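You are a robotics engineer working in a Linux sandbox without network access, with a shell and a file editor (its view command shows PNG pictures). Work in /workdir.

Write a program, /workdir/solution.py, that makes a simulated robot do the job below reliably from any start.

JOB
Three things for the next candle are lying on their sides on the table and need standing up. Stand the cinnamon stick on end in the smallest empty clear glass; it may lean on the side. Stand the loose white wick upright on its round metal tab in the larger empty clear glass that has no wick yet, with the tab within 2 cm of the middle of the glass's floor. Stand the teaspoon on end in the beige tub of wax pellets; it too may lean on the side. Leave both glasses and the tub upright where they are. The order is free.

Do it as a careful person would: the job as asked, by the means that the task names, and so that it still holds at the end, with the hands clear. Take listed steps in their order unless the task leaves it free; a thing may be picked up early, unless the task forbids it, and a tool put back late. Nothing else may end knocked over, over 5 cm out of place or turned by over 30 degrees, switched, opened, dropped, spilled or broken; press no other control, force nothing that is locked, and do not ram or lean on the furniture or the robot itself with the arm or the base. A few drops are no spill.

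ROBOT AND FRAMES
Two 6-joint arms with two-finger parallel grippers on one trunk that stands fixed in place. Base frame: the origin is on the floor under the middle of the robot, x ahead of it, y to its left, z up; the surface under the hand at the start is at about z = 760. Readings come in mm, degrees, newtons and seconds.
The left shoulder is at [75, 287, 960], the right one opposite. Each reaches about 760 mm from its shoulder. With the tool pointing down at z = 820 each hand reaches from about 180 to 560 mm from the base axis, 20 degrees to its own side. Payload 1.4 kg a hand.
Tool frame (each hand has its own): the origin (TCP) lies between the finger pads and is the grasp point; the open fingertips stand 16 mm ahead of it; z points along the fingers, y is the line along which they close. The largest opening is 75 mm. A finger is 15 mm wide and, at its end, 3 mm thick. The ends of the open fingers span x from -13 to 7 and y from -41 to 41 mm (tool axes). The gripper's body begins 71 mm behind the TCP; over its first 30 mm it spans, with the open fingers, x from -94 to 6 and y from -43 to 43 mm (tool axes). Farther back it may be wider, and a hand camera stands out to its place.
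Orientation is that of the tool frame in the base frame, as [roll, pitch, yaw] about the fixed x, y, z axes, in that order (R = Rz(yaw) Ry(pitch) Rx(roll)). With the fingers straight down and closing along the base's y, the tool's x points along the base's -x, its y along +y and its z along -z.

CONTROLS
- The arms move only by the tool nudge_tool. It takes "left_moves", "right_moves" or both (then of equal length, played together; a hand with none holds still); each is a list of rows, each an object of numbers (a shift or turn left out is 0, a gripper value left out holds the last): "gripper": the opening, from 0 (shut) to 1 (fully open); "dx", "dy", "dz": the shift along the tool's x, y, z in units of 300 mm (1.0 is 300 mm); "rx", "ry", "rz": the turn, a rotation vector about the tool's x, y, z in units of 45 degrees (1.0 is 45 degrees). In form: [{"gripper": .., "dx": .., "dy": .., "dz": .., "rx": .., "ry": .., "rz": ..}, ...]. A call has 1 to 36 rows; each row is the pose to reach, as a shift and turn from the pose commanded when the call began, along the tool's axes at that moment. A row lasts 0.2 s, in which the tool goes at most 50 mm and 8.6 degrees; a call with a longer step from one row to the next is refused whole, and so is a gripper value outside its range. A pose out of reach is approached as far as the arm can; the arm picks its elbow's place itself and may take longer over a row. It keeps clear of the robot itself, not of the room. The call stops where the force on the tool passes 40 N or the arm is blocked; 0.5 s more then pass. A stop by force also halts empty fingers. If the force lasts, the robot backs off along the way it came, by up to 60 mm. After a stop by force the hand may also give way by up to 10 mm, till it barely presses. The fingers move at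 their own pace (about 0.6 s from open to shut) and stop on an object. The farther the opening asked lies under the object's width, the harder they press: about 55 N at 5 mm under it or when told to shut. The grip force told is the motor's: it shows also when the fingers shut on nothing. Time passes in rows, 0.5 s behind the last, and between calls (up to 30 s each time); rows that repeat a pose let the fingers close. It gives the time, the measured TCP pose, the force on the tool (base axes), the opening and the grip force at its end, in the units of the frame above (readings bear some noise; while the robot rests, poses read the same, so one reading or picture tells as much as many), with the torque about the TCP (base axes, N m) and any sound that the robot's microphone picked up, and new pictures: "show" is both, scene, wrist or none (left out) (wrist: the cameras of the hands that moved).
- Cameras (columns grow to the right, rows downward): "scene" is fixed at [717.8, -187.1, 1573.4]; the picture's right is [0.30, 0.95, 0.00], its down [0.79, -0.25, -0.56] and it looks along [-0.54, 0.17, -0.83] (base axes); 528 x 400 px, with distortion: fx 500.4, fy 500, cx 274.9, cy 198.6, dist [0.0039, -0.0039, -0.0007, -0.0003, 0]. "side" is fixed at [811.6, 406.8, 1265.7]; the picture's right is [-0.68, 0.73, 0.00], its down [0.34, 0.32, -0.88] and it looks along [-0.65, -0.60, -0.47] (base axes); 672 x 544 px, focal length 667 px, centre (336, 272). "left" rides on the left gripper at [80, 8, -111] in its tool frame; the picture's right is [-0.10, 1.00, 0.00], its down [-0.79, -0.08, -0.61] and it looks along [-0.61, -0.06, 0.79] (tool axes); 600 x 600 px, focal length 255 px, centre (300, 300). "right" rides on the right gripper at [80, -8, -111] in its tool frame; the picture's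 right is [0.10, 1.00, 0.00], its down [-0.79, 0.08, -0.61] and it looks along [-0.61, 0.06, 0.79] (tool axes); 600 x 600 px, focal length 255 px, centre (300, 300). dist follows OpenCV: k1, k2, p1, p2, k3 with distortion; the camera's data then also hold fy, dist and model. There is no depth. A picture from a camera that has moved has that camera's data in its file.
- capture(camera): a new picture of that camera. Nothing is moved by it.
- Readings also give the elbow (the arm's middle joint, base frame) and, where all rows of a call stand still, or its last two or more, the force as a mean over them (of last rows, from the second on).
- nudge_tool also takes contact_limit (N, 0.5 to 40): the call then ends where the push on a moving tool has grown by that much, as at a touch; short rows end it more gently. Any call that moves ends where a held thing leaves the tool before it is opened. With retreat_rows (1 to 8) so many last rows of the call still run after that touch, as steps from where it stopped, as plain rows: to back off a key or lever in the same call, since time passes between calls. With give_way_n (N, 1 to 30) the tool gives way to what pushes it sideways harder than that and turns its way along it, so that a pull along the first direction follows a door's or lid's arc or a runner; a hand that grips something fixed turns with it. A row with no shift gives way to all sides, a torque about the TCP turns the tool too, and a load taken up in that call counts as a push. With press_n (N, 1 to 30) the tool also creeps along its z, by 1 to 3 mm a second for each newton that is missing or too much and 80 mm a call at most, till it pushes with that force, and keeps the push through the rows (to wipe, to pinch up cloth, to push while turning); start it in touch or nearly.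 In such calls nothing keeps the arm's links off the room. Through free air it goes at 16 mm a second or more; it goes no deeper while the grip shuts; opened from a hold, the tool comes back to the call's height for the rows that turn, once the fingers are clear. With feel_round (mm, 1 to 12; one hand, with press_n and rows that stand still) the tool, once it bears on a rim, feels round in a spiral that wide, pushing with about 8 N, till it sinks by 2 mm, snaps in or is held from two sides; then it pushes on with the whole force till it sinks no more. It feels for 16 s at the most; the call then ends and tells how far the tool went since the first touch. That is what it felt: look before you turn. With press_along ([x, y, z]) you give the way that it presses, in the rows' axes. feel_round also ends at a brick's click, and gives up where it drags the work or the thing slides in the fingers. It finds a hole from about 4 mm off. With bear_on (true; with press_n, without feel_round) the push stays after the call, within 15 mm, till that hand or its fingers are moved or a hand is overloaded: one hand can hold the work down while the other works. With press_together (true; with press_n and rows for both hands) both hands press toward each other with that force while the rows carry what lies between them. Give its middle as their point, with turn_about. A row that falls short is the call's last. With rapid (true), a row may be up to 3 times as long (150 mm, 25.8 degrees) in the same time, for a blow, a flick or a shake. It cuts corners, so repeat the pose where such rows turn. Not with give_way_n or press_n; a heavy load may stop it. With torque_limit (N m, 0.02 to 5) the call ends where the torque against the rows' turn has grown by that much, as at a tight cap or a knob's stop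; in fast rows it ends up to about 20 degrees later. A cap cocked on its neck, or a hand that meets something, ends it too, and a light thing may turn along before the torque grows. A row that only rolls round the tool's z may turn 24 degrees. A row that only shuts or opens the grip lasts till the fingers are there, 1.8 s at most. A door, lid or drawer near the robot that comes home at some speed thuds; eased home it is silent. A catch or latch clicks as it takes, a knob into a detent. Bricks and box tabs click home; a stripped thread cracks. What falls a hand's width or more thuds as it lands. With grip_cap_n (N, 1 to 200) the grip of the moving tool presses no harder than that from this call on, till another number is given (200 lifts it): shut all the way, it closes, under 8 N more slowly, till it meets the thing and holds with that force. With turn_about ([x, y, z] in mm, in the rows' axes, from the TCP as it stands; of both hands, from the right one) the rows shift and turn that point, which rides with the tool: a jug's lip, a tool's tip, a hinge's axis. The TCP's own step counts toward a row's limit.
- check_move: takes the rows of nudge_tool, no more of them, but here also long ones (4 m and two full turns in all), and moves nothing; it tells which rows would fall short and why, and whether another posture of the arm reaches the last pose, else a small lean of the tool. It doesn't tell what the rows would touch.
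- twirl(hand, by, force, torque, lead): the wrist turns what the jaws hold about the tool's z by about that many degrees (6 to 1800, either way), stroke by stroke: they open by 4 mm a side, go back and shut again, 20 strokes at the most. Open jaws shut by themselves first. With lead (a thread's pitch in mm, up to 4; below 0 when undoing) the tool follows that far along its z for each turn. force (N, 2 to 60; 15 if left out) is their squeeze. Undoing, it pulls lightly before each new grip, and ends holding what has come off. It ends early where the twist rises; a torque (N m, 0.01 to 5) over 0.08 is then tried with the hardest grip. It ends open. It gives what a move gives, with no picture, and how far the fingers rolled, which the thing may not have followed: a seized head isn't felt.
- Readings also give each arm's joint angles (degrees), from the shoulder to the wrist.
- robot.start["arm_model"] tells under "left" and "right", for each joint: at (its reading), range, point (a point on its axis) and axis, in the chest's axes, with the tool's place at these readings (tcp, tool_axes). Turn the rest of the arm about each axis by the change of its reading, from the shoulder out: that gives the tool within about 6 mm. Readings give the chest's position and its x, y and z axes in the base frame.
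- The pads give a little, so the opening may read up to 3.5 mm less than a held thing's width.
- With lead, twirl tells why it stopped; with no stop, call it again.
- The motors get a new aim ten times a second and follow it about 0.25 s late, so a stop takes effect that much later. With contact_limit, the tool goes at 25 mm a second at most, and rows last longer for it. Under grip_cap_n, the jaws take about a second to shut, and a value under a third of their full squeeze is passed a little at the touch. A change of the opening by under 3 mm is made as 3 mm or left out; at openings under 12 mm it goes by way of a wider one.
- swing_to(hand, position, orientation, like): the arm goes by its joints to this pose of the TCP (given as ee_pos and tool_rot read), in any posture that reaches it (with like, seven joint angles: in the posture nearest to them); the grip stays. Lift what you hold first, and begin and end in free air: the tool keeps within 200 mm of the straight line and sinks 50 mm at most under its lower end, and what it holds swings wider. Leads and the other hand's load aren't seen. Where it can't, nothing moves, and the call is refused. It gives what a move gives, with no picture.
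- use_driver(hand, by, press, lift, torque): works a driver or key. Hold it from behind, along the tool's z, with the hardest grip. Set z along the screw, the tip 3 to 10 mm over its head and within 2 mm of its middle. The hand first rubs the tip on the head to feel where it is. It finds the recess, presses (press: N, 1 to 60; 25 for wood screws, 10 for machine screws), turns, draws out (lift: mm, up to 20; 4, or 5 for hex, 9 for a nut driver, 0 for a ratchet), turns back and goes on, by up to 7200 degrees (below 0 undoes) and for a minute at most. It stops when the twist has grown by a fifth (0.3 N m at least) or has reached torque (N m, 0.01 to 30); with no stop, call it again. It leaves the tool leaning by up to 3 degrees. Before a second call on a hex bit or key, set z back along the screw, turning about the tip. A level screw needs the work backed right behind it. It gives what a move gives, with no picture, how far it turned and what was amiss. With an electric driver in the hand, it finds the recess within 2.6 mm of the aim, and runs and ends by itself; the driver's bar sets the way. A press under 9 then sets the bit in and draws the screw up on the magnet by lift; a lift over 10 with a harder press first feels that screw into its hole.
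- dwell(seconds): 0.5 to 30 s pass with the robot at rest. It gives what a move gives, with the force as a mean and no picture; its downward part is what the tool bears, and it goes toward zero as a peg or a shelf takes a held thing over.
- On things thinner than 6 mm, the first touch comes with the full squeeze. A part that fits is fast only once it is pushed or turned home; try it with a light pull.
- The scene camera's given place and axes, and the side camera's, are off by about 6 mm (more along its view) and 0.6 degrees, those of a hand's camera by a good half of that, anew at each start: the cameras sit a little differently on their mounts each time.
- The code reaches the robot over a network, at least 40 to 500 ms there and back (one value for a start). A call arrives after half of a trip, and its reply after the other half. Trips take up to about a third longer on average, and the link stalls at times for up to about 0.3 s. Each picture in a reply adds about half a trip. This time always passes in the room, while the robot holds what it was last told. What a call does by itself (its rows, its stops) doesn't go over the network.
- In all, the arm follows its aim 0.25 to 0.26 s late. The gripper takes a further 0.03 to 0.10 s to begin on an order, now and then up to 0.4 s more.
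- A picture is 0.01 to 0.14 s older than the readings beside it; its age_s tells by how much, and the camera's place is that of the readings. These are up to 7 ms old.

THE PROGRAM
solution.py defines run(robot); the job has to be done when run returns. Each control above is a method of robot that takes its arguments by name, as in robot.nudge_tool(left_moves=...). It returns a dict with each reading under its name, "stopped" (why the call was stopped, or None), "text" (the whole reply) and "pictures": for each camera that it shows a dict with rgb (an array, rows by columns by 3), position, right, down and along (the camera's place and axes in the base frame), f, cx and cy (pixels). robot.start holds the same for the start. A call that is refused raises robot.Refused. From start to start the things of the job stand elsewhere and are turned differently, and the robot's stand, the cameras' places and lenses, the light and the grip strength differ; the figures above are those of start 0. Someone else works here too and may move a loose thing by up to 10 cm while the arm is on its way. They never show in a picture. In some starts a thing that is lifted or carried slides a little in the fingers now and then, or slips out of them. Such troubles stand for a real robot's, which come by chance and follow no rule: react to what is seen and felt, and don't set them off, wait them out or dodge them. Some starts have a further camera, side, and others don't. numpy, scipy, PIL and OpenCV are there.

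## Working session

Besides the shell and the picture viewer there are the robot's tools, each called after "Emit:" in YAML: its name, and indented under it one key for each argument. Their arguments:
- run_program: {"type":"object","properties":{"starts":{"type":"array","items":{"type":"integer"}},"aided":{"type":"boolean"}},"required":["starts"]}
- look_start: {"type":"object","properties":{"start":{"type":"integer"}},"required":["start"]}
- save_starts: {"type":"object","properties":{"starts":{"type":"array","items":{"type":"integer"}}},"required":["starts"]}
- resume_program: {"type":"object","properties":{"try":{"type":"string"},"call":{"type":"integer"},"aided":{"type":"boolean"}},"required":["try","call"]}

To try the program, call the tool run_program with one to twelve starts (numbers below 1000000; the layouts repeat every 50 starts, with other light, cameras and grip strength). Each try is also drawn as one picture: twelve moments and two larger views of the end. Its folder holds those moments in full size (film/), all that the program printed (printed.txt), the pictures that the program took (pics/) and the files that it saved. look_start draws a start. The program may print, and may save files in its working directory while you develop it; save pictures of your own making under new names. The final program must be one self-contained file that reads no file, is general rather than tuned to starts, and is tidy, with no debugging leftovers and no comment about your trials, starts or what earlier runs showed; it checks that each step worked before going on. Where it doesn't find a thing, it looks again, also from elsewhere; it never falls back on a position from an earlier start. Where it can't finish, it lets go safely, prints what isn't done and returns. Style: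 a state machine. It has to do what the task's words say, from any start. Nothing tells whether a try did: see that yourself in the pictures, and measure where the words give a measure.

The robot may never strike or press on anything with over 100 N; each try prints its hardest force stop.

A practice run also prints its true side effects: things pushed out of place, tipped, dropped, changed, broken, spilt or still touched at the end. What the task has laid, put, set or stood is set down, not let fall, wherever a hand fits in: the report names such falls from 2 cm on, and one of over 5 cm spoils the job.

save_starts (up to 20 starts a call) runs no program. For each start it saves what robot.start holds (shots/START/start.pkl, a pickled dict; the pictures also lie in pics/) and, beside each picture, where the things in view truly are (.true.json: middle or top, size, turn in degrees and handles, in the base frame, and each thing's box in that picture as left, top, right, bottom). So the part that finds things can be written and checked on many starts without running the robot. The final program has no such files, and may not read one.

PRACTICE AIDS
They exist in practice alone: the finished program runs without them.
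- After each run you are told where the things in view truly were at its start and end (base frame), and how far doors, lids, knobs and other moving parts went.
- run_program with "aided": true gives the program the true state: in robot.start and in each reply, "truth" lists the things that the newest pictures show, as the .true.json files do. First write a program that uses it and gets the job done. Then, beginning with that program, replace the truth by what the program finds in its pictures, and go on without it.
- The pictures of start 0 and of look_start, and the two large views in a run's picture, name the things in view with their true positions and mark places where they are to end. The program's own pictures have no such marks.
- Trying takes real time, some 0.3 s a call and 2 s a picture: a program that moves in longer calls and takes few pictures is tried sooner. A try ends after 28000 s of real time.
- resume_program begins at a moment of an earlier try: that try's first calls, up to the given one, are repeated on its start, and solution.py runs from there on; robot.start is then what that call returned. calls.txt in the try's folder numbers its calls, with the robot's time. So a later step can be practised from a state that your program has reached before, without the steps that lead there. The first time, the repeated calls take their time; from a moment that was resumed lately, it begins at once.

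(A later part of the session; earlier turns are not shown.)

Emit:
run_program:
  starts: [28,36,23,39,29,24,25,37]
  aided: true

```text
start 28: the program did not end by itself; ended at 76 s after 38 calls; force stops 0; side effects: none; picture: runs/017_start28/film.png
truly, at the start (base frame, mm): cinnamon stick middle [280.0, -10.0, 765.0], turned -90.0 degrees; votive glass top [434.0, -99.0, 767.0], turned -110.0 degrees; tabbed wick middle [310.0, -90.0, 765.0], turned -90.0 degrees; middle of the spare jar's floor top [517.0, -196.0, 767.0], turned -74.0 degrees; teaspoon middle [251.0, 90.0, 767.0], turned 176.0 degrees; wax pellet tub middle [423.0, 97.0, 804.0], turned 1.0 degrees; votive glass middle [434.0, -99.0, 791.0], turned -110.0 degrees; rosewood chopstick middle [552.0, 116.0, 843.0], turned 77.0 degrees; rose petal middle [479.0, 204.0, 763.0], turned 8.0 degrees; amber candle jar middle [559.0, 93.0, 817.0], turned -90.0 degrees; spare jar middle [517.0, -196.0, 801.0], turned -74.0 degrees; rose petal middle [537.0, 198.0, 763.0], turned -57.0 degrees; rose bud middle [601.0, 175.0, 765.0], turned -79.0 degrees; rose bud middle [610.0, 162.0, 765.0], turned -78.0 degrees; rose bud middle [606.0, 185.0, 766.0], turned 105.0 degrees; rose bud middle [626.0, 165.0, 767.0], turned -115.0 degrees
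truly, at the end (base frame, mm): cinnamon stick middle [280.0, -10.0, 765.0], turned -90.0 degrees; votive glass top [434.0, -99.0, 767.0], turned -110.0 degrees; tabbed wick middle [310.0, -90.0, 765.0], turned -90.0 degrees; middle of the spare jar's floor top [517.0, -196.0, 767.0], turned -74.0 degrees; teaspoon middle [251.0, 90.0, 767.0], turned 176.0 degrees; wax tub top [423.0, 97.0, 764.0], turned 1.0 degrees; spare jar middle [517.0, -196.0, 801.0], turned -74.0 degrees; rose petal middle [479.0, 204.0, 763.0], turned 8.0 degrees; rose petal middle [494.0, 218.0, 763.0], turned 6.0 degrees; wax pellet tub middle [423.0, 97.0, 804.0], turned 1.0 degrees; rose petal middle [512.0, 199.0, 763.0], turned 11.0 degrees; rose petal middle [521.0, 205.0, 763.0], turned -80.0 degrees; rosewood chopstick middle [552.0, 116.0, 843.0], turned 77.0 degrees; votive glass middle [434.0, -99.0, 791.0], turned -110.0 degrees; rose petal middle [537.0, 198.0, 763.0], turned -57.0 degrees; rose petal middle [574.0, 291.0, 763.0], turned -102.0 degrees

start 36: the program ran to its end; ended at 202 s after 98 calls; force stops 0; side effects: none; picture: runs/017_start36/film.png
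truly, at the start (base frame, mm): cinnamon stick middle [283.0, 56.0, 765.0], turned 171.0 degrees; tabbed wick middle [310.0, -40.0, 765.0], turned -90.0 degrees; middle of the spare jar's floor top [422.0, -200.0, 767.0], turned 28.0 degrees; teaspoon middle [272.0, 234.0, 767.0], turned 158.0 degrees; spare jar middle [422.0, -200.0, 801.0], turned 28.0 degrees; wax pellet tub middle [430.0, 160.0, 804.0], turned -90.0 degrees; votive glass middle [454.0, 13.0, 791.0], turned -158.0 degrees; rosewood chopstick middle [552.0, 166.0, 843.0], turned 77.0 degrees; rose petal middle [479.0, 254.0, 763.0], turned 8.0 degrees; rose petal middle [494.0, 268.0, 763.0], turned 6.0 degrees; rose petal middle [515.0, 241.0, 763.0], turned -119.0 degrees; rose petal middle [512.0, 249.0, 763.0], turned 11.0 degrees; rose petal middle [507.0, 264.0, 762.0], turned -170.0 degrees; rose petal middle [521.0, 255.0, 763.0], turned -80.0 degrees; amber candle jar middle [559.0, 143.0, 817.0], turned -90.0 degrees; rose petal middle [537.0, 248.0, 763.0], turned -57.0 degrees
truly, at the end (base frame, mm): cinnamon stick middle [283.0, 56.0, 765.0], turned 171.0 degrees; votive glass top [454.0, 13.0, 767.0], turned -158.0 degrees; tabbed wick middle [310.0, -40.0, 765.0], turned -90.0 degrees; middle of the spare jar's floor top [422.0, -200.0, 767.0], turned 28.0 degrees; teaspoon middle [275.0, 228.0, 767.0], turned 161.0 degrees; wax tub top [432.0, 161.0, 764.0], turned -92.0 degrees; wax pellet tub middle [432.0, 161.0, 804.0], turned -92.0 degrees; rose petal middle [479.0, 254.0, 763.0], turned 8.0 degrees; rose petal middle [494.0, 268.0, 763.0], turned 6.0 degrees; rose petal middle [507.0, 264.0, 762.0], turned -170.0 degrees; rose petal middle [512.0, 249.0, 763.0],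 turned 11.0 degrees; rose petal middle [515.0, 241.0, 763.0], turned -119.0 degrees; rose petal middle [521.0, 255.0, 763.0], turned -80.0 degrees; rosewood chopstick middle [552.0, 166.0, 843.0], turned 77.0 degrees; rose petal middle [537.0, 248.0, 763.0], turned -57.0 degrees; votive glass middle [454.0, 13.0, 791.0], turned -158.0 degrees
F25 a-50 L-15 r0 w7.3 r3 ^3 ^4 w7.3 ok
F60 a-50 L-15 r5 w7.5 r8 ^8 ^7 w7.4 ok
noplan

start 23: the program ran to its end; ended at 82 s after 38 calls; force stops 0; side effects: none; picture: runs/017_start23/film.png
truly, at the start (base frame, mm): cinnamon stick middle [312.0, 4.0, 765.0], turned -70.0 degrees; votive glass top [572.0, -47.0, 767.0], turned 79.0 degrees; tabbed wick middle [360.0, -40.0, 765.0], turned -90.0 degrees; middle of the spare jar's floor top [464.0, -259.0, 767.0], turned -65.0 degrees; teaspoon middle [288.0, 287.0, 767.0], turned 50.0 degrees; wax pellet tub middle [480.0, 160.0, 804.0], turned -90.0 degrees; rosewood chopstick middle [602.0, 166.0, 843.0], turned 78.0 degrees; spare jar middle [464.0, -259.0, 801.0], turned -65.0 degrees; rose petal middle [529.0, 254.0, 763.0], turned 8.0 degrees; amber candle jar middle [609.0, 143.0, 817.0], turned -90.0 degrees; rose petal middle [587.0, 248.0, 763.0], turned -57.0 degrees; votive glass middle [572.0, -47.0, 791.0], turned 79.0 degrees; rose bud middle [651.0, 225.0, 765.0], turned -79.0 degrees; rose bud middle [660.0, 212.0, 765.0], turned -78.0 degrees; rose bud middle [656.0, 236.0, 766.0], turned 105.0 degrees; rose bud middle [676.0, 215.0, 767.0], turned -115.0 degrees
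truly, at the end (base frame, mm): cinnamon stick middle [312.0, 4.0, 765.0], turned -70.0 degrees; votive glass top [572.0, -47.0, 767.0], turned 79.0 degrees; tabbed wick middle [360.0, -40.0, 765.0], turned -90.0 degrees; middle of the spare jar's floor top [464.0, -259.0, 767.0], turned -65.0 degrees; teaspoon middle [288.0, 287.0, 767.0], turned 50.0 degrees; wax tub top [480.0, 160.0, 764.0], turned -90.0 degrees; spare jar middle [464.0, -259.0, 801.0], turned -65.0 degrees; wax pellet tub middle [480.0, 160.0, 804.0], turned -90.0 degrees; rose petal middle [529.0, 254.0, 763.0], turned 8.0 degrees; rose petal middle [544.0, 268.0, 763.0], turned 6.0 degrees; rosewood chopstick middle [602.0, 166.0, 843.0], turned 78.0 degrees; rose petal middle [562.0, 249.0, 763.0], turned 11.0 degrees; rose petal middle [571.0, 255.0, 763.0], turned -80.0 degrees; rose petal middle [587.0, 248.0, 763.0], turned -57.0 degrees; rose petal middle [624.0, 341.0, 763.0], turned -102.0 degrees; amber candle jar middle [609.0, 143.0, 817.0], turned -90.0 degrees
noplan

start 39: the program ran to its end; ended at 576 s after 362 calls; force stops 0; side effects: none; picture: runs/017_start39/film.png
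truly, at the start (base frame, mm): cinnamon stick middle [294.0, 0.0, 765.0], turned 83.0 degrees; votive glass top [505.0, 28.0, 767.0], turned 118.0 degrees; tabbed wick middle [360.0, 10.0, 765.0], turned -90.0 degrees; middle of the spare jar's floor top [518.0, -136.0, 767.0], turned 146.0 degrees; teaspoon middle [322.0, 243.0, 767.0], turned -73.0 degrees; wax pellet tub middle [480.0, 210.0, 804.0], turned -90.0 degrees; rosewood chopstick middle [602.0, 216.0, 843.0], turned 77.0 degrees; rose petal middle [529.0, 304.0, 763.0], turned 8.0 degrees; rose petal middle [544.0, 318.0, 763.0], turned 6.0 degrees; votive glass middle [505.0, 28.0, 791.0], turned 118.0 degrees; rose petal middle [562.0, 299.0, 763.0], turned 11.0 degrees; rose petal middle [565.0, 291.0, 763.0], turned -119.0 degrees; spare jar middle [518.0, -136.0, 801.0], turned 146.0 degrees; rose petal middle [571.0, 305.0, 763.0], turned -80.0 degrees; amber candle jar middle [609.0, 193.0, 817.0], turned -90.0 degrees; rose petal middle [587.0, 298.0, 763.0], turned -57.0 degrees
truly, at the end (base frame, mm): cinnamon stick middle [294.0, 0.0, 765.0], turned 83.0 degrees; votive glass top [505.0, 28.0, 767.0], turned 118.0 degrees; tabbed wick middle [360.0, 10.0, 765.0], turned -90.0 degrees; middle of the spare jar's floor top [518.0, -136.0, 767.0], turned 146.0 degrees; teaspoon middle [298.0, 283.0, 767.0], turned -65.0 degrees; wax tub top [480.0, 210.0, 764.0], turned -90.0 degrees; wax pellet tub middle [480.0, 210.0, 804.0], turned -90.0 degrees; rose petal middle [529.0, 304.0, 763.0], turned 8.0 degrees; rose petal middle [544.0, 318.0, 763.0], turned 6.0 degrees; rose petal middle [557.0, 314.0, 762.0], turned -170.0 degrees; rose petal middle [562.0, 299.0, 763.0], turned 11.0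 degrees; rose petal middle [565.0, 291.0, 763.0], turned -119.0 degrees; rose petal middle [565.0, 313.0, 762.0], turned -54.0 degrees; rose petal middle [571.0, 305.0, 763.0], turned -80.0 degrees; right table drawer middle [442.0, 150.0, 648.0], slid to 0.0 (shut 0.0, open 320.0); rose petal middle [587.0, 298.0, 763.0], turned -57.0 degrees
truly, parts that move: right table drawer slides from 0 (shut) to 320 (open) mm: 0 at the start, 0 to 0 on the way, 0 at the end
F60 a-33 L20 r0 w7.0 r0 ^2 ^4 w7.0 ok
F25 a-50 L20 r0 w8.2 r1 ^2 ^4 w8.2 ok
F60 a-50 L20 r0 w7.8 r0 ^2 ^5 w7.8 ok
F25 a-33 L20 r0 w7.4 r0 ^2 ^2 w7.4 ok
F60 a-33 L20 r0 w7.0 r0 SLIP lift stopped in row 8 (l
F25 a-50 L20 r18 w7.4 r19 ^94 ^95 w0.8 SLIP down stopped in row 12 (
F60 a-50 L20 r13 w7.4 r14 SLIP lift stopped in row 10 (
F25 a-33 L20 r0 w7.4 r0 ^2 ^5 w7.0 ok
F60 a-33 L20 r0 w7.0 r0 SLIP lift stopped in row 7 (l
F25 a-50 L20 r0 w8.2 r0 ^11 ^12 w8.2 ok
F60 a-50 L20 r5 w7.8 r5 ^5 ^7 w7.8 ok
F25 a-33 L20 r5 w7.4 r1 ^2 ^4 w7.4 ok

start 29: the program ran to its end; ended at 166 s after 77 calls; force stops 0; side effects: none; picture: runs/017_start29/film.png
truly, at the start (base frame, mm): cinnamon stick middle [314.0, 5.0, 765.0], turned 85.0 degrees; votive glass top [476.0, -11.0, 767.0], turned -176.0 degrees; tabbed wick middle [360.0, -40.0, 765.0], turned -90.0 degrees; middle of the spare jar's floor top [612.0, -96.0, 767.0], turned 163.0 degrees; teaspoon middle [304.0, 123.0, 767.0], turned 133.0 degrees; wax pellet tub middle [480.0, 160.0, 804.0], turned -90.0 degrees; votive glass middle [476.0, -11.0, 791.0], turned -176.0 degrees; rose petal middle [529.0, 254.0, 763.0], turned 8.0 degrees; rosewood chopstick middle [602.0, 166.0, 843.0], turned 77.0 degrees; rose petal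 middle [544.0, 268.0, 763.0], turned 6.0 degrees; spare jar middle [612.0, -96.0, 801.0], turned 163.0 degrees; rose petal middle [562.0, 249.0, 763.0], turned 11.0 degrees; rose petal middle [571.0, 255.0, 763.0], turned -80.0 degrees; amber candle jar middle [609.0, 143.0, 817.0], turned -90.0 degrees; rose petal middle [587.0, 248.0, 763.0], turned -57.0 degrees; right table drawer middle [442.0, 100.0, 648.0], slid to 0.0 (shut 0.0, open 320.0)
truly, at the end (base frame, mm): cinnamon stick middle [314.0, 5.0, 765.0], turned 85.0 degrees; votive glass top [476.0, -11.0, 767.0], turned -176.0 degrees; tabbed wick middle [360.0, -40.0, 765.0], turned -90.0 degrees; middle of the spare jar's floor top [612.0, -96.0, 767.0], turned 163.0 degrees; teaspoon middle [360.0, 186.0, 767.0], turned 138.0 degrees; wax pellet tub middle [480.0, 160.0, 804.0], turned -90.0 degrees; votive glass middle [476.0, -11.0, 791.0], turned -176.0 degrees; right table drawer middle [442.0, 100.0, 648.0], slid to 0.0 (shut 0.0, open 320.0); rosewood chopstick middle [602.0, 166.0, 843.0], turned 77.0 degrees; rose petal middle [529.0, 254.0, 763.0], turned 8.0 degrees; amber candle jar middle [609.0, 143.0, 817.0], turned -90.0 degrees; rose petal middle [565.0, 241.0, 763.0], turned -119.0 degrees; rose petal middle [544.0, 268.0, 763.0], turned 6.0 degrees; rose petal middle [562.0, 249.0, 763.0], turned 11.0 degrees; rose petal middle [557.0, 264.0, 762.0], turned -170.0 degrees; rose petal middle [571.0, 255.0, 763.0], turned -80.0 degrees
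truly, parts that move: right table drawer slides from 0 (shut) to 320 (open) mm: 0 at the start, 0 to 0 on the way, 0 at the end
F60 a-50 L20 r0 w0.0 r18 ^18 ^18 w0.0 ok
noplan

start 24: the program ran to its end; ended at 136 s after 56 calls; force stops 0; side effects: none; picture: runs/017_start24/film.png
truly, at the start (base frame, mm): cinnamon stick middle [390.0, 124.0, 765.0], turned -50.0 degrees; votive glass top [587.0, 20.0, 767.0], turned 129.0 degrees; tabbed wick middle [410.0, 10.0, 765.0], turned -90.0 degrees; middle of the spare jar's floor top [562.0, -207.0, 767.0], turned -22.0 degrees; teaspoon middle [370.0, 250.0, 767.0], turned 96.0 degrees; wax pellet tub middle [530.0, 210.0, 804.0], turned -90.0 degrees; votive glass middle [587.0, 20.0, 791.0], turned 129.0 degrees; rosewood chopstick middle [652.0, 216.0, 843.0], turned 77.0 degrees; spare jar middle [562.0, -207.0, 801.0], turned -22.0 degrees; rose petal middle [579.0, 304.0, 763.0], turned 8.0 degrees; right table drawer middle [492.0, 150.0, 648.0], slid to 0.0 (shut 0.0, open 320.0); rose petal middle [594.0, 317.0, 763.0], turned 6.0 degrees; rose petal middle [615.0, 291.0, 763.0], turned -119.0 degrees; rose petal middle [612.0, 299.0, 763.0], turned 11.0 degrees; amber candle jar middle [659.0, 193.0, 817.0], turned -90.0 degrees; rose petal middle [621.0, 304.0, 763.0], turned -80.0 degrees
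truly, at the end (base frame, mm): cinnamon stick middle [390.0, 122.0, 765.0], turned -50.0 degrees; votive glass top [587.0, 20.0, 767.0], turned 129.0 degrees; tabbed wick middle [410.0, 10.0, 765.0], turned -90.0 degrees; middle of the spare jar's floor top [562.0, -207.0, 767.0], turned -22.0 degrees; teaspoon middle [381.0, 174.0, 768.0], turned 96.0 degrees; wax tub top [530.0, 210.0, 764.0], turned -90.0 degrees; wax pellet tub middle [530.0, 210.0, 804.0], turned -90.0 degrees; rose petal middle [579.0, 304.0, 763.0], turned 8.0 degrees; right table drawer middle [492.0, 150.0, 648.0], slid to 0.0 (shut 0.0, open 320.0); rosewood chopstick middle [652.0, 216.0, 843.0], turned 77.0 degrees; rose petal middle [594.0, 317.0, 763.0], turned 6.0 degrees; rose petal middle [615.0, 291.0, 763.0], turned -119.0 degrees; rose petal middle [612.0, 299.0, 763.0], turned 11.0 degrees; rose petal middle [621.0, 304.0, 763.0], turned -80.0 degrees; votive glass middle [587.0, 20.0, 791.0], turned 129.0 degrees; amber candle jar middle [659.0, 193.0, 817.0], turned -90.0 degrees
truly, parts that move: right table drawer slides from 0 (shut) to 320 (open) mm: 0 at the start, 0 to 0 on the way, 0 at the end
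F25 a-50 L10 r0 w7.9 r0 SLIP lift stopped in row 13 (
noplan

start 25: the program ran to its end; ended at 800 s after 407 calls; force stops 0; side effects: none; picture: runs/017_start25/film.png
truly, at the start (base frame, mm): cinnamon stick middle [347.0, 73.0, 765.0], turned -62.0 degrees; votive glass top [539.0, 45.0, 767.0], turned 70.0 degrees; tabbed wick middle [410.0, 10.0, 765.0], turned -90.0 degrees; middle of the spare jar's floor top [555.0, -89.0, 767.0], turned 42.0 degrees; teaspoon middle [341.0, 286.0, 767.0], turned -81.0 degrees; wax pellet tub middle [530.0, 210.0, 804.0], turned -90.0 degrees; spare jar middle [555.0, -89.0, 801.0], turned 42.0 degrees; votive glass middle [539.0, 45.0, 791.0], turned 70.0 degrees; rosewood chopstick middle [652.0, 216.0, 843.0], turned 77.0 degrees; rose petal middle [579.0, 304.0, 763.0], turned 8.0 degrees; right table drawer middle [492.0, 150.0, 648.0], slid to 0.0 (shut 0.0, open 320.0); rose petal middle [594.0, 317.0, 763.0], turned 6.0 degrees; rose petal middle [612.0, 299.0, 763.0], turned 11.0 degrees; amber candle jar middle [659.0, 193.0, 817.0], turned -90.0 degrees; rose petal middle [621.0, 304.0, 763.0], turned -80.0 degrees
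truly, at the end (base frame, mm): cinnamon stick middle [347.0, 73.0, 765.0], turned -62.0 degrees; votive glass top [539.0, 45.0, 767.0], turned 70.0 degrees; tabbed wick middle [410.0, 10.0, 765.0], turned -90.0 degrees; middle of the spare jar's floor top [555.0, -89.0, 767.0], turned 42.0 degrees; teaspoon middle [329.0, 275.0, 767.0], turned -81.0 degrees; wax tub top [530.0, 210.0, 764.0], turned -90.0 degrees; wax pellet tub middle [530.0, 210.0, 804.0], turned -90.0 degrees; rose petal middle [579.0, 304.0, 763.0], turned 8.0 degrees; rose petal middle [594.0, 317.0, 763.0], turned 6.0 degrees; rose petal middle [607.0, 314.0, 762.0], turned -170.0 degrees; rose petal middle [612.0, 299.0, 763.0], turned 11.0 degrees; rose petal middle [615.0, 313.0, 762.0], turned -54.0 degrees; rose petal middle [615.0, 291.0, 763.0], turned -119.0 degrees; rose petal middle [621.0, 304.0, 763.0], turned -80.0 degrees; rose petal middle [637.0, 298.0, 763.0], turned -57.0 degrees; right table drawer middle [492.0, 150.0, 648.0], slid to 0.0 (shut 0.0, open 320.0)
truly, parts that move: right table drawer slides from 0 (shut) to 320 (open) mm: 0 at the start, 0 to 0 on the way, 0 at the end
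F60 a-50 L20 r0 w7.8 r0 ^1 ^2 w7.8 ok
F25 a-33 L20 r0 w7.0 r0 ^2 ^3 w7.1 ok
F60 a-33 L20 r0 w7.0 r0 ^2 ^2 w7.0 ok
F25 a-50 L20 r0 w8.0 r0 ^1 ^2 w8.0 ok
F60 a-50 L20 r0 w7.8 r1 ^1 ^3 w7.8 ok
F25 a-33 L20 r0 w7.1 r0 ^2 ^3 w7.1 ok
F60 a-33 L20 r0 w7.1 r0 ^2 ^2 w7.1 ok
F25 a-50 L20 r5 w8.0 r4 ^4 ^6 w8.0 ok
F60 a-50 L20 r5 w7.8 r5 ^4 ^6 w7.8 ok
F25 a-33 L20 r5 w7.1 r5 ^5 ^7 w7.1 ok
F60 a-33 L20 r5 w7.0 r5 ^4 ^7 w7.0 ok
F25 a-50 L20 r5 w8.0 r5 ^4 ^6 w8.0 ok

start 37: the program ran to its end; ended at 700 s after 389 calls; force stops 0; side effects: none; picture: runs/017_start37/film.png
truly, at the start (base frame, mm): cinnamon stick middle [338.0, 124.0, 765.0], turned 29.0 degrees; votive glass top [477.0, 83.0, 767.0], turned -156.0 degrees; tabbed wick middle [360.0, 10.0, 765.0], turned -90.0 degrees; middle of the spare jar's floor top [496.0, -136.0, 767.0], turned 179.0 degrees; teaspoon middle [257.0, 247.0, 767.0], turned -91.0 degrees; wax pellet tub middle [480.0, 210.0, 804.0], turned -90.0 degrees; votive glass middle [477.0, 83.0, 791.0], turned -156.0 degrees; spare jar middle [496.0, -136.0, 801.0], turned 179.0 degrees; rosewood chopstick middle [602.0, 216.0, 843.0], turned 77.0 degrees; rose petal middle [529.0, 304.0, 763.0], turned 8.0 degrees; rose petal middle [544.0, 318.0, 763.0], turned 6.0 degrees; rose petal middle [562.0, 299.0, 763.0], turned 11.0 degrees; amber candle jar middle [609.0, 193.0, 817.0], turned -90.0 degrees; rose petal middle [587.0, 298.0, 763.0], turned -57.0 degrees; rose bud middle [651.0, 274.0, 765.0], turned -79.0 degrees; rose bud middle [656.0, 285.0, 766.0], turned 105.0 degrees
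truly, at the end (base frame, mm): cinnamon stick middle [338.0, 124.0, 765.0], turned 29.0 degrees; votive glass top [477.0, 83.0, 767.0], turned -156.0 degrees; tabbed wick middle [360.0, 10.0, 765.0], turned -90.0 degrees; middle of the spare jar's floor top [496.0, -136.0, 767.0], turned 179.0 degrees; teaspoon middle [415.0, 407.0, 767.0], turned 79.0 degrees; wax tub top [480.0, 210.0, 764.0], turned -90.0 degrees; rose petal middle [529.0, 304.0, 763.0], turned 8.0 degrees; wax pellet tub middle [480.0, 210.0, 804.0], turned -90.0 degrees; rose petal middle [544.0, 318.0, 763.0], turned 6.0 degrees; rose petal middle [557.0, 314.0, 762.0], turned -170.0 degrees; rose petal middle [565.0, 313.0, 762.0], turned -54.0 degrees; rose petal middle [562.0, 299.0, 763.0], turned 11.0 degrees; rose petal middle [565.0, 291.0, 763.0], turned -119.0 degrees; rose petal middle [571.0, 305.0, 763.0], turned -80.0 degrees; rose petal middle [587.0, 298.0, 763.0], turned -57.0 degrees; rose petal middle [624.0, 391.0, 763.0], turned -102.0 degrees
truly, parts that move: lighter key slides from 0 (shut) to 4 (open) mm: -0 at the start, -0 to -0 on the way, -0 at the end
F60 a-50 L20 r0 w7.8 r2 ^4 ^6 w7.8 ok
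F25 a-33 L20 r0 w7.0 r0 ^2 ^6 w7.0 ok
F60 a-33 L20 r0 w7.0 r2 ^6 ^8 w7.0 ok
F25 a-50 L20 r2 w8.1 r2 ^3 ^4 w8.1 ok
F60 a-50 L20 r3 w7.8 r3 ^6 ^12 w7.8 ok
F25 a-33 L20 r3 w7.2 r5 ^5 ^8 w7.2 ok
F60 a-33 L20 r5 w7.0 r5 SLIP lift stopped in row 7 (l
F25 a-50 L20 r13 w7.8 r13 ^14 SLIP swing stopped in row 9 (l
F60 a-50 L20 r176 w8.1 r176 ^177 ^172 w8.1 ok
F25 a-33 L20 r176 w7.8 r176 ^176 SLIP swing stopped in row 8 (l
F60 a-33 L20 r176 w7.5 r176 ^174 ^176 w7.5 ok
F25 a-50 L20 r176 w8.4 r176 ^147 ^144 w8.1 SLIP down stopped in row 10 (
```

Emit:
run_program:
  starts: [39,37,24,27,38,41,26]
  aided: true

```text
start 39: the program ran to its end; ended at 157 s after 76 calls; force stops 0; side effects: none; picture: runs/018_start39/film.png
truly, at the start (base frame, mm): cinnamon stick middle [294.0, 0.0, 765.0], turned 83.0 degrees; votive glass top [505.0, 28.0, 767.0], turned 118.0 degrees; tabbed wick middle [360.0, 10.0, 765.0], turned -90.0 degrees; middle of the spare jar's floor top [518.0, -136.0, 767.0], turned 146.0 degrees; teaspoon middle [322.0, 243.0, 767.0], turned -73.0 degrees; wax pellet tub middle [480.0, 210.0, 804.0], turned -90.0 degrees; rosewood chopstick middle [602.0, 216.0, 843.0], turned 77.0 degrees; rose petal middle [529.0, 304.0, 763.0], turned 8.0 degrees; rose petal middle [544.0, 318.0, 763.0], turned 6.0 degrees; votive glass middle [505.0, 28.0, 791.0], turned 118.0 degrees; rose petal middle [562.0, 299.0, 763.0], turned 11.0 degrees; rose petal middle [565.0, 291.0, 763.0], turned -119.0 degrees; spare jar middle [518.0, -136.0, 801.0], turned 146.0 degrees; rose petal middle [571.0, 305.0, 763.0], turned -80.0 degrees; amber candle jar middle [609.0, 193.0, 817.0], turned -90.0 degrees; rose petal middle [587.0, 298.0, 763.0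], turned -57.0 degrees
truly, at the end (base frame, mm): cinnamon stick middle [294.0, 0.0, 765.0], turned 83.0 degrees; votive glass top [505.0, 28.0, 767.0], turned 118.0 degrees; tabbed wick middle [360.0, 10.0, 765.0], turned -90.0 degrees; middle of the spare jar's floor top [518.0, -136.0, 767.0], turned 146.0 degrees; teaspoon middle [267.0, 181.0, 767.0], turned -70.0 degrees; wax tub top [480.0, 210.0, 764.0], turned -90.0 degrees; wax pellet tub middle [480.0, 210.0, 804.0], turned -90.0 degrees; rose petal middle [529.0, 304.0, 763.0], turned 8.0 degrees; rose petal middle [544.0, 318.0, 763.0], turned 6.0 degrees; rose petal middle [557.0, 314.0, 762.0], turned -170.0 degrees; rose petal middle [562.0, 299.0, 763.0], turned 11.0 degrees; rose petal middle [565.0, 291.0, 763.0], turned -119.0 degrees; rose petal middle [565.0, 313.0, 762.0], turned -54.0 degrees; rose petal middle [571.0, 305.0, 763.0], turned -80.0 degrees; right table drawer middle [442.0, 150.0, 648.0], slid to 0.0 (shut 0.0, open 320.0); rose petal middle [587.0, 298.0, 763.0], turned -57.0 degrees
truly, parts that move: right table drawer slides from 0 (shut) to 320 (open) mm: 0 at the start, 0 to 0 on the way, 0 at the end
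F12 a-33 L20 r0 w0.0 r18 ^18 ^18 w0.0 ok
noplan

start 37: the program ran to its end; ended at 553 s after 300 calls; force stops 0; side effects: none; picture: runs/018_start37/film.png
truly, at the start (base frame, mm): cinnamon stick middle [338.0, 124.0, 765.0], turned 29.0 degrees; votive glass top [477.0, 83.0, 767.0], turned -156.0 degrees; tabbed wick middle [360.0, 10.0, 765.0], turned -90.0 degrees; middle of the spare jar's floor top [496.0, -136.0, 767.0], turned 179.0 degrees; teaspoon middle [257.0, 247.0, 767.0], turned -91.0 degrees; wax pellet tub middle [480.0, 210.0, 804.0], turned -90.0 degrees; votive glass middle [477.0, 83.0, 791.0], turned -156.0 degrees; spare jar middle [496.0, -136.0, 801.0], turned 179.0 degrees; rosewood chopstick middle [602.0, 216.0, 843.0], turned 77.0 degrees; rose petal middle [529.0, 304.0, 763.0], turned 8.0 degrees; rose petal middle [544.0, 318.0, 763.0], turned 6.0 degrees; rose petal middle [562.0, 299.0, 763.0], turned 11.0 degrees; amber candle jar middle [609.0, 193.0, 817.0], turned -90.0 degrees; rose petal middle [587.0, 298.0, 763.0], turned -57.0 degrees; rose bud middle [651.0, 274.0, 765.0], turned -79.0 degrees; rose bud middle [656.0, 285.0, 766.0], turned 105.0 degrees
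truly, at the end (base frame, mm): cinnamon stick middle [338.0, 124.0, 765.0], turned 29.0 degrees; votive glass top [477.0, 83.0, 767.0], turned -156.0 degrees; tabbed wick middle [360.0, 10.0, 765.0], turned -90.0 degrees; middle of the spare jar's floor top [496.0, -136.0, 767.0], turned 179.0 degrees; teaspoon middle [589.0, 546.0, 768.0], turned 59.0 degrees; wax tub top [480.0, 210.0, 764.0], turned -90.0 degrees; star anise middle [659.0, 432.0, 767.0], turned -73.0 degrees; star anise middle [644.0, 409.0, 765.0], turned -102.0 degrees; rose candle middle [705.0, 568.0, 801.0], turned -82.0 degrees; bamboo stirrer middle [762.0, 414.0, 838.0], turned 78.0 degrees; rose petal middle [624.0, 391.0, 763.0], turned -102.0 degrees; star anise middle [657.0, 418.0, 765.0], turned -106.0 degrees; star anise middle [654.0, 393.0, 768.0], turned -59.0 degrees; star anise middle [669.0, 409.0, 768.0], turned -99.0 degrees; star anise middle [680.0, 418.0, 770.0], turned -93.0 degrees; star anise lid middle [664.0, 414.0, 763.0], turned -90.0 degrees
F12 a-50 L20 r0 w8.4 r0 SLIP lift stopped in row 8 (l
F6 a-33 L20 r18 w7.0 r18 ^18 ^20 w7.0 ok
F12 a-33 L20 r13 w7.0 r10 ^11 ^10 w7.0 ok
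F6 a-50 L20 r5 w8.1 r0 SLIP lift stopped in row 8 (l
F12 a-50 L20 r18 w7.8 r17 SLIP lift stopped in row 4 (l
F6 a-33 L20 r13 w6.7 r13 ^14 ^86 w2.3 ok
F12 a-33 L20 r13 w7.2 r13 ^14 SLIP swing stopped in row 6 (l
F6 a-50 L20 r13 w8.4 r12 SLIP lift stopped in row 8 (l
F12 a-50 L20 r13 w7.8 r13 ^14 SLIP swing stopped in row 4 (l
F6 a-33 L5 r176 w8.4 r176 ^176 ^172 w8.4 ok
F12 a-33 L5 r176 w7.8 r176 ^176 SLIP swing stopped in row 9 (l
noplan

start 24: the program ran to its end; ended at 635 s after 377 calls; force stops 0; side effects: none; picture: runs/018_start24/film.png
truly, at the start (base frame, mm): cinnamon stick middle [390.0, 124.0, 765.0], turned -50.0 degrees; votive glass top [587.0, 20.0, 767.0], turned 129.0 degrees; tabbed wick middle [410.0, 10.0, 765.0], turned -90.0 degrees; middle of the spare jar's floor top [562.0, -207.0, 767.0], turned -22.0 degrees; teaspoon middle [370.0, 250.0, 767.0], turned 96.0 degrees; wax pellet tub middle [530.0, 210.0, 804.0], turned -90.0 degrees; votive glass middle [587.0, 20.0, 791.0], turned 129.0 degrees; rosewood chopstick middle [652.0, 216.0, 843.0], turned 77.0 degrees; spare jar middle [562.0, -207.0, 801.0], turned -22.0 degrees; rose petal middle [579.0, 304.0, 763.0], turned 8.0 degrees; right table drawer middle [492.0, 150.0, 648.0], slid to 0.0 (shut 0.0, open 320.0); rose petal middle [594.0, 317.0, 763.0], turned 6.0 degrees; rose petal middle [615.0, 291.0, 763.0], turned -119.0 degrees; rose petal middle [612.0, 299.0, 763.0], turned 11.0 degrees; amber candle jar middle [659.0, 193.0, 817.0], turned -90.0 degrees; rose petal middle [621.0, 304.0, 763.0], turned -80.0 degrees
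truly, at the end (base frame, mm): cinnamon stick middle [390.0, 124.0, 765.0], turned -50.0 degrees; votive glass top [587.0, 20.0, 767.0], turned 129.0 degrees; tabbed wick middle [410.0, 10.0, 765.0], turned -90.0 degrees; middle of the spare jar's floor top [562.0, -207.0, 767.0], turned -22.0 degrees; teaspoon middle [345.0, 239.0, 767.0], turned 108.0 degrees; wax tub top [530.0, 210.0, 764.0], turned -90.0 degrees; wax pellet tub middle [530.0, 210.0, 804.0], turned -90.0 degrees; rose petal middle [579.0, 304.0, 763.0], turned 8.0 degrees; right table drawer middle [492.0, 150.0, 648.0], slid to 0.0 (shut 0.0, open 320.0); rose petal middle [594.0, 317.0, 763.0], turned 6.0 degrees; rose petal middle [615.0, 291.0, 763.0], turned -119.0 degrees; rose petal middle [612.0, 299.0, 763.0], turned 11.0 degrees; rosewood chopstick middle [652.0, 216.0, 843.0], turned 77.0 degrees; rose petal middle [607.0, 314.0, 762.0], turned -170.0 degrees; rose petal middle [615.0, 313.0, 762.0], turned -54.0 degrees; rose petal middle [621.0, 304.0, 763.0], turned -80.0 degrees
truly, parts that move: right table drawer slides from 0 (shut) to 320 (open) mm: 0 at the start, 0 to 0 on the way, 0 at the end
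F6 a-50 L10 r0 w8.6 r1 ^14 ^22 w7.9 ok
F12 a-50 L10 r5 w7.9 r3 ^3 ^2 w7.9 ok
F6 a-33 L20 r5 w7.9 r4 SLIP lift stopped in row 9 (l
F12 a-33 L15 r13 w6.9 r13 ^14 ^16 w6.9 ok
F6 a-50 L10 r18 w7.9 r18 ^19 ^17 w7.9 SLIP down stopped in row 12 (
F12 a-50 L10 r0 w7.9 r0 ^1 ^5 w7.9 ok
F6 a-33 L15 r0 w7.9 r0 ^33 ^35 w7.9 ok
F12 a-33 L15 r0 w7.3 r0 ^1 ^8 w6.9 ok
F6 a-50 L-10 r3 w8.6 r3 SLIP lift stopped in row 7 (l
F12 a-50 L15 r0 w8.6 r1 ^30 ^32 w8.6 ok
F6 a-33 L15 r3 w7.3 r3 ^3 ^3 w6.9 ok
F12 a-33 L20 r3 w7.3 r3 ^4 ^3 w7.3 ok

start 27: the program ran to its end; ended at 668 s after 394 calls; force stops 0; side effects: none; picture: runs/018_start27/film.png
truly, at the start (base frame, mm): cinnamon stick middle [380.0, 90.0, 765.0], turned -90.0 degrees; votive glass top [557.0, 61.0, 767.0], turned 143.0 degrees; tabbed wick middle [410.0, 10.0, 765.0], turned -90.0 degrees; middle of the spare jar's floor top [586.0, -56.0, 767.0], turned 68.0 degrees; teaspoon middle [357.0, 260.0, 767.0], turned -91.0 degrees; wax pellet tub middle [530.0, 210.0, 804.0], turned -90.0 degrees; votive glass middle [557.0, 61.0, 791.0], turned 143.0 degrees; spare jar middle [586.0, -56.0, 801.0], turned 68.0 degrees; rosewood chopstick middle [652.0, 216.0, 843.0], turned 77.0 degrees; rose petal middle [579.0, 304.0, 763.0], turned 8.0 degrees; right table drawer middle [492.0, 150.0, 648.0], slid to 0.0 (shut 0.0, open 320.0); rose petal middle [594.0, 317.0, 763.0], turned 6.0 degrees; rose petal middle [615.0, 291.0, 763.0], turned -119.0 degrees; rose petal middle [612.0, 299.0, 763.0], turned 11.0 degrees; amber candle jar middle [659.0, 193.0, 817.0], turned -90.0 degrees; rose petal middle [621.0, 304.0, 763.0], turned -80.0 degrees
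truly, at the end (base frame, mm): cinnamon stick middle [380.0, 90.0, 765.0], turned -90.0 degrees; votive glass top [557.0, 61.0, 767.0], turned 143.0 degrees; tabbed wick middle [410.0, 10.0, 765.0], turned -90.0 degrees; middle of the spare jar's floor top [586.0, -56.0, 767.0], turned 68.0 degrees; teaspoon middle [348.0, 252.0, 767.0], turned -88.0 degrees; wax tub top [530.0, 210.0, 764.0], turned -90.0 degrees; wax pellet tub middle [530.0, 210.0, 804.0], turned -90.0 degrees; rose petal middle [579.0, 304.0, 763.0], turned 8.0 degrees; rose petal middle [594.0, 317.0, 763.0], turned 6.0 degrees; rose petal middle [607.0, 314.0, 762.0], turned -170.0 degrees; rose petal middle [612.0, 299.0, 763.0], turned 11.0 degrees; rose petal middle [615.0, 291.0, 763.0], turned -119.0 degrees; rose petal middle [615.0, 313.0, 762.0], turned -54.0 degrees; rose petal middle [621.0, 304.0, 763.0], turned -80.0 degrees; right table drawer middle [492.0, 150.0, 648.0], slid to 0.0 (shut 0.0, open 320.0); rose petal middle [637.0, 298.0, 763.0], turned -57.0 degrees
truly, parts that move: right table drawer slides from 0 (shut) to 320 (open) mm: 0 at the start, 0 to 0 on the way, 0 at the end
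F12 a-33 L20 r0 w7.3 r2 ^2 ^5 w7.3 ok
F6 a-50 L20 r0 w8.5 r2 ^25 ^26 w8.5 ok
F12 a-50 L20 r3 w8.0 r2 ^1 ^4 w8.0 ok
F6 a-33 L20 r0 w7.7 r0 ^19 ^20 w7.7 ok
F12 a-33 L20 r5 w7.0 r4 ^4 ^6 w7.0 ok
F6 a-50 L20 r5 w8.3 r5 ^4 ^6 w8.3 ok
F12 a-50 L20 r5 w8.1 r5 ^5 ^7 w8.1 ok
F6 a-33 L20 r5 w7.1 r2 ^2 ^4 w7.1 ok
F12 a-33 L20 r0 w7.8 r0 ^28 ^30 w7.8 ok
F6 a-50 L20 r0 w8.7 r0 ^25 ^27 w8.7 ok
F12 a-50 L20 r0 w8.5 r0 ^25 ^26 w8.5 ok
F6 a-33 L20 r0 w7.1 r0 ^1 ^2 w7.1 ok

start 38: the program ran to its end; ended at 736 s after 436 calls; force stops 0; side effects: none; picture: runs/018_start38/film.png
truly, at the start (base frame, mm): cinnamon stick middle [310.0, 48.0, 765.0], turned -62.0 degrees; votive glass top [528.0, -35.0, 767.0], turned -103.0 degrees; tabbed wick middle [360.0, -40.0, 765.0], turned -90.0 degrees; middle of the spare jar's floor top [601.0, -153.0, 767.0], turned 55.0 degrees; teaspoon middle [263.0, 244.0, 767.0], turned 85.0 degrees; wax pellet tub middle [475.0, 182.0, 804.0], turned 90.0 degrees; rosewood chopstick middle [602.0, 166.0, 843.0], turned 77.0 degrees; votive glass middle [528.0, -35.0, 791.0], turned -103.0 degrees; rose petal middle [529.0, 254.0, 763.0], turned 8.0 degrees; rose petal middle [544.0, 268.0, 763.0], turned 6.0 degrees; rose petal middle [562.0, 249.0, 763.0], turned 11.0 degrees; rose petal middle [571.0, 255.0, 763.0], turned -80.0 degrees; amber candle jar middle [609.0, 143.0, 817.0], turned -90.0 degrees; right table drawer middle [442.0, 100.0, 648.0], slid to 0.0 (shut 0.0, open 320.0); rose petal middle [587.0, 248.0, 763.0], turned -57.0 degrees; spare jar middle [601.0, -153.0, 801.0], turned 55.0 degrees
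truly, at the end (base frame, mm): cinnamon stick middle [310.0, 48.0, 765.0], turned -62.0 degrees; votive glass top [528.0, -35.0, 767.0], turned -103.0 degrees; tabbed wick middle [360.0, -40.0, 765.0], turned -90.0 degrees; middle of the spare jar's floor top [601.0, -153.0, 767.0], turned 55.0 degrees; teaspoon middle [281.0, 245.0, 767.0], turned 87.0 degrees; wax pellet tub middle [475.0, 182.0, 804.0], turned 90.0 degrees; rose petal middle [529.0, 254.0, 763.0], turned 8.0 degrees; right table drawer middle [442.0, 100.0, 648.0], slid to 0.0 (shut 0.0, open 320.0); rose petal middle [544.0, 268.0, 763.0], turned 6.0 degrees; rose petal middle [562.0, 249.0, 763.0], turned 11.0 degrees; rose petal middle [571.0, 255.0, 763.0], turned -80.0 degrees; rosewood chopstick middle [602.0, 166.0, 843.0], turned 77.0 degrees; rose petal middle [587.0, 248.0, 763.0], turned -57.0 degrees; amber candle jar middle [609.0, 143.0, 817.0], turned -90.0 degrees; votive glass middle [528.0, -35.0, 791.0], turned -103.0 degrees; spare jar middle [601.0, -153.0, 801.0], turned 55.0 degrees
truly, parts that move: right table drawer slides from 0 (shut) to 320 (open) mm: 0 at the start, 0 to 0 on the way, 0 at the end
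F6 a-33 L20 r0 w7.0 r0 ^0 ^3 w7.0 ok
F12 a-33 L20 r0 w7.0 r0 ^1 ^3 w7.0 ok
F6 a-50 L20 r0 w8.6 r1 ^22 ^25 w8.6 ok
F12 a-50 L20 r0 w8.1 r0 ^0 ^3 w8.1 ok
F6 a-33 L20 r0 w7.8 r1 ^26 ^27 w7.8 ok
F12 a-33 L20 r3 w7.0 r4 ^4 ^5 w7.0 ok
F6 a-50 L20 r5 w8.8 r2 ^24 ^27 w8.8 ok
F12 a-50 L20 r0 w8.1 r0 ^1 ^3 w8.1 ok
F6 a-33 L20 r0 w7.0 r0 ^1 ^3 w7.0 ok
F12 a-33 L20 r0 w7.5 r0 ^2 ^4 w7.5 ok
F6 a-50 L20 r0 w8.6 r1 ^20 ^22 w8.6 ok
F12 a-50 L20 r3 w8.6 r3 ^16 ^18 w8.6 ok

start 41: the program ran to its end; ended at 697 s after 360 calls; force stops 0; side effects: none; picture: runs/018_start41/film.png
truly, at the start (base frame, mm): cinnamon stick middle [380.0, 90.0, 765.0], turned -90.0 degrees; tabbed wick middle [410.0, 10.0, 765.0], turned -90.0 degrees; middle of the spare jar's floor top [667.0, -57.0, 767.0], turned 5.0 degrees; teaspoon middle [420.0, 278.0, 767.0], turned -67.0 degrees; wax pellet tub middle [530.0, 210.0, 804.0], turned -90.0 degrees; rose petal middle [579.0, 304.0, 763.0], turned 8.0 degrees; rosewood chopstick middle [652.0, 216.0, 843.0], turned 77.0 degrees; rose petal middle [594.0, 317.0, 763.0], turned 6.0 degrees; rose petal middle [612.0, 299.0, 763.0], turned 11.0 degrees; votive glass middle [587.0, 43.0, 791.0], turned 20.0 degrees; rose petal middle [621.0, 304.0, 763.0], turned -80.0 degrees; amber candle jar middle [659.0, 193.0, 817.0], turned -90.0 degrees; right table drawer middle [492.0, 150.0, 648.0], slid to 0.0 (shut 0.0, open 320.0); rose petal middle [637.0, 298.0, 763.0], turned -57.0 degrees; rose petal middle [671.0, 257.0, 762.0], turned 7.0 degrees; rose bud middle [701.0, 274.0, 765.0], turned -79.0 degrees
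truly, at the end (base frame, mm): cinnamon stick middle [380.0, 90.0, 765.0], turned -90.0 degrees; votive glass top [587.0, 43.0, 767.0], turned 20.0 degrees; tabbed wick middle [410.0, 10.0, 765.0], turned -90.0 degrees; middle of the spare jar's floor top [667.0, -57.0, 767.0], turned 5.0 degrees; teaspoon middle [366.0, 254.0, 768.0], turned -78.0 degrees; wax tub top [530.0, 210.0, 764.0], turned -90.0 degrees; wax pellet tub middle [530.0, 210.0, 804.0], turned -90.0 degrees; rose petal middle [579.0, 304.0, 763.0], turned 8.0 degrees; rose petal middle [594.0, 317.0, 763.0], turned 6.0 degrees; rose petal middle [607.0, 314.0, 762.0], turned -170.0 degrees; rose petal middle [612.0, 299.0, 763.0], turned 11.0 degrees; rose petal middle [615.0, 291.0, 763.0], turned -119.0 degrees; rose petal middle [615.0, 313.0, 762.0], turned -54.0 degrees; rose petal middle [621.0, 304.0, 763.0], turned -80.0 degrees; rose petal middle [637.0, 298.0, 763.0], turned -57.0 degrees; rosewood chopstick middle [652.0, 216.0, 843.0], turned 77.0 degrees
truly, parts that move: right table drawer slides from 0 (shut) to 320 (open) mm: 0 at the start, 0 to 0 on the way, 0 at the end
F12 a-50 L20 r0 w8.1 r0 ^2 ^6 w8.1 ok
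F6 a-33 L20 r0 w7.5 r0 ^5 ^6 w7.5 ok
F12 a-33 L20 r0 w7.8 r0 ^21 ^27 w7.8 ok
F6 a-50 L20 r0 w8.1 r5 ^8 ^10 w8.1 ok
F12 a-50 L20 r5 w8.1 r0 ^1 ^6 w8.1 ok
F6 a-33 L20 r0 w7.2 r1 ^1 ^3 w7.2 ok
F12 a-33 L20 r0 w7.5 r0 ^14 ^23 w7.8 ok
F6 a-50 L20 r0 w8.1 r5 ^5 ^8 w8.1 ok
F12 a-50 L20 r5 w8.1 r4 ^4 ^8 w8.1 ok
F6 a-33 L20 r5 w7.2 r0 ^13 ^13 w7.2 ok
F12 a-33 L20 r5 w7.2 r2 SLIP lift stopped in row 8 (l
F6 a-50 L20 r18 w7.8 r18 SLIP lift stopped in row 7 (l

start 26: the program crashed; ended at 268 s after 122 calls; force stops 0; side effects: none; picture: runs/018_start26/film.png
truly, at the start (base frame, mm): cinnamon stick middle [364.0, 20.0, 765.0], turned -94.0 degrees; votive glass top [548.0, 6.0, 767.0], turned 103.0 degrees; tabbed wick middle [410.0, -40.0, 765.0], turned -90.0 degrees; middle of the spare jar's floor top [630.0, -192.0, 767.0], turned 126.0 degrees; teaspoon middle [329.0, 168.0, 767.0], turned -71.0 degrees; wax pellet tub middle [520.0, 171.0, 804.0], turned 176.0 degrees; votive glass middle [548.0, 6.0, 791.0], turned 103.0 degrees; rose petal middle [579.0, 254.0, 763.0], turned 8.0 degrees; rosewood chopstick middle [652.0, 166.0, 843.0], turned 77.0 degrees; rose petal middle [594.0, 267.0, 763.0], turned 6.0 degrees; rose petal middle [612.0, 249.0, 763.0], turned 11.0 degrees; rose petal middle [615.0, 241.0, 763.0], turned -119.0 degrees; rose petal middle [607.0, 264.0, 762.0], turned -170.0 degrees; rose petal middle [621.0, 254.0, 763.0], turned -80.0 degrees; amber candle jar middle [659.0, 143.0, 817.0], turned -90.0 degrees; rose petal middle [637.0, 248.0, 763.0], turned -57.0 degrees
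truly, at the end (base frame, mm): cinnamon stick middle [364.0, 20.0, 765.0], turned -94.0 degrees; votive glass top [548.0, 6.0, 767.0], turned 103.0 degrees; tabbed wick middle [410.0, -40.0, 765.0], turned -90.0 degrees; middle of the spare jar's floor top [630.0, -192.0, 767.0], turned 126.0 degrees; teaspoon middle [322.0, 166.0, 767.0], turned -67.0 degrees; wax tub top [520.0, 171.0, 764.0], turned 176.0 degrees; wax pellet tub middle [520.0, 171.0, 804.0], turned 176.0 degrees; rose petal middle [579.0, 254.0, 763.0], turned 8.0 degrees; rose petal middle [594.0, 267.0, 763.0], turned 6.0 degrees; rose petal middle [607.0, 264.0, 762.0], turned -170.0 degrees; rose petal middle [612.0, 249.0, 763.0], turned 11.0 degrees; rose petal middle [615.0, 241.0, 763.0], turned -119.0 degrees; votive glass middle [548.0, 6.0, 791.0], turned 103.0 degrees; rose petal middle [621.0, 254.0, 763.0], turned -80.0 degrees; rose petal middle [637.0, 248.0, 763.0], turned -57.0 degrees; rosewood chopstick middle [652.0, 166.0, 843.0], turned 77.0 degrees
Traceback (most recent call last):
  File "/workdir/dev/e11.py", line 33, in run
    rig.line(arm,shifted(grasp,10*UP));rig.settle(arm,shifted(grasp,10*UP),tolerance=2);rig.touch_down(arm,grasp,overshoot=0,early=8)
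                                       ~~~~~~~~~~^^^^^^^^^^^^^^^^^^^^^^^^^^^^^^^^^^^^^^
  File "/workdir/src/50_motion.py", line 52, in settle
    self.follow(arm, [displaced(arm.reading, 0.7 * miss / max(1, np.abs(miss[:3]).max() / 30, np.abs(miss[3:]).max() / 5))])
    ~~~~~~~~~~~^^^^^^^^^^^^^^^^^^^^^^^^^^^^^^^^^^^^^^^^^^^^^^^^^^^^^^^^^^^^^^^^^^^^^^^^^^^^^^^^^^^^^^^^^^^^^^^^^^^^^^^^^^^^^
  File "/workdir/src/50_motion.py", line 31, in follow
    self.send(arm, rows + rows[-1:])
    ~~~~~~~~~^^^^^^^^^^^^^^^^^^^^^^^
  File "/workdir/dev/h.py", line 60, in send
    try: _send(self,arm,rows,**k)
         ~~~~~^^^^^^^^^^^^^^^^^^^
  File "/workdir/src/50_motion.py", line 23, in send
    raise (Slip if "left the tool" in reply["stopped"] else Mishap)(f"the {arm.name} arm {reply['stopped']}")
lib.Slip: the left arm stopped in row 2 (left hand): the held thing left the tool; the commanded pose is now the measured one

During handling of the above exception, another exception occurred:

Traceback (most recent call last):
  File "/workdir/dev/e11.py", line 37, in run
    T=arm.true_pose();rig.line(arm,shifted(T,max(0,900-T[2,3])*UP));rig.look(arm)
                      ~~~~~~~~^^^^^^^^^^^^^^^^^^^^^^^^^^^^^^^^^^^^^
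  File "/workdir/src/50_motion.py", line 44, in line
    self.follow(arm, displaced(arm.reading, np.linspace(0 * step, step, count + 1)[1:]))
    ~~~~~~~~~~~^^^^^^^^^^^^^^^^^^^^^^^^^^^^^^^^^^^^^^^^^^^^^^^^^^^^^^^^^^^^^^^^^^^^^^^^^
  File "/workdir/src/50_motion.py", line 31, in follow
    self.send(arm, rows + rows[-1:])
    ~~~~~~~~~^^^^^^^^^^^^^^^^^^^^^^^
  File "/workdir/dev/h.py", line 60, in send
    try: _send(self,arm,rows,**k)
         ~~~~~^^^^^^^^^^^^^^^^^^^
  File "/workdir/src/50_motion.py", line 23, in send
    raise (Slip if "left the tool" in reply["stopped"] else Mishap)(f"the {arm.name} arm {reply['stopped']}")
lib.Slip: the left arm stopped in row 1 (left hand): the held thing left the tool; the commanded pose is now the measured one
```

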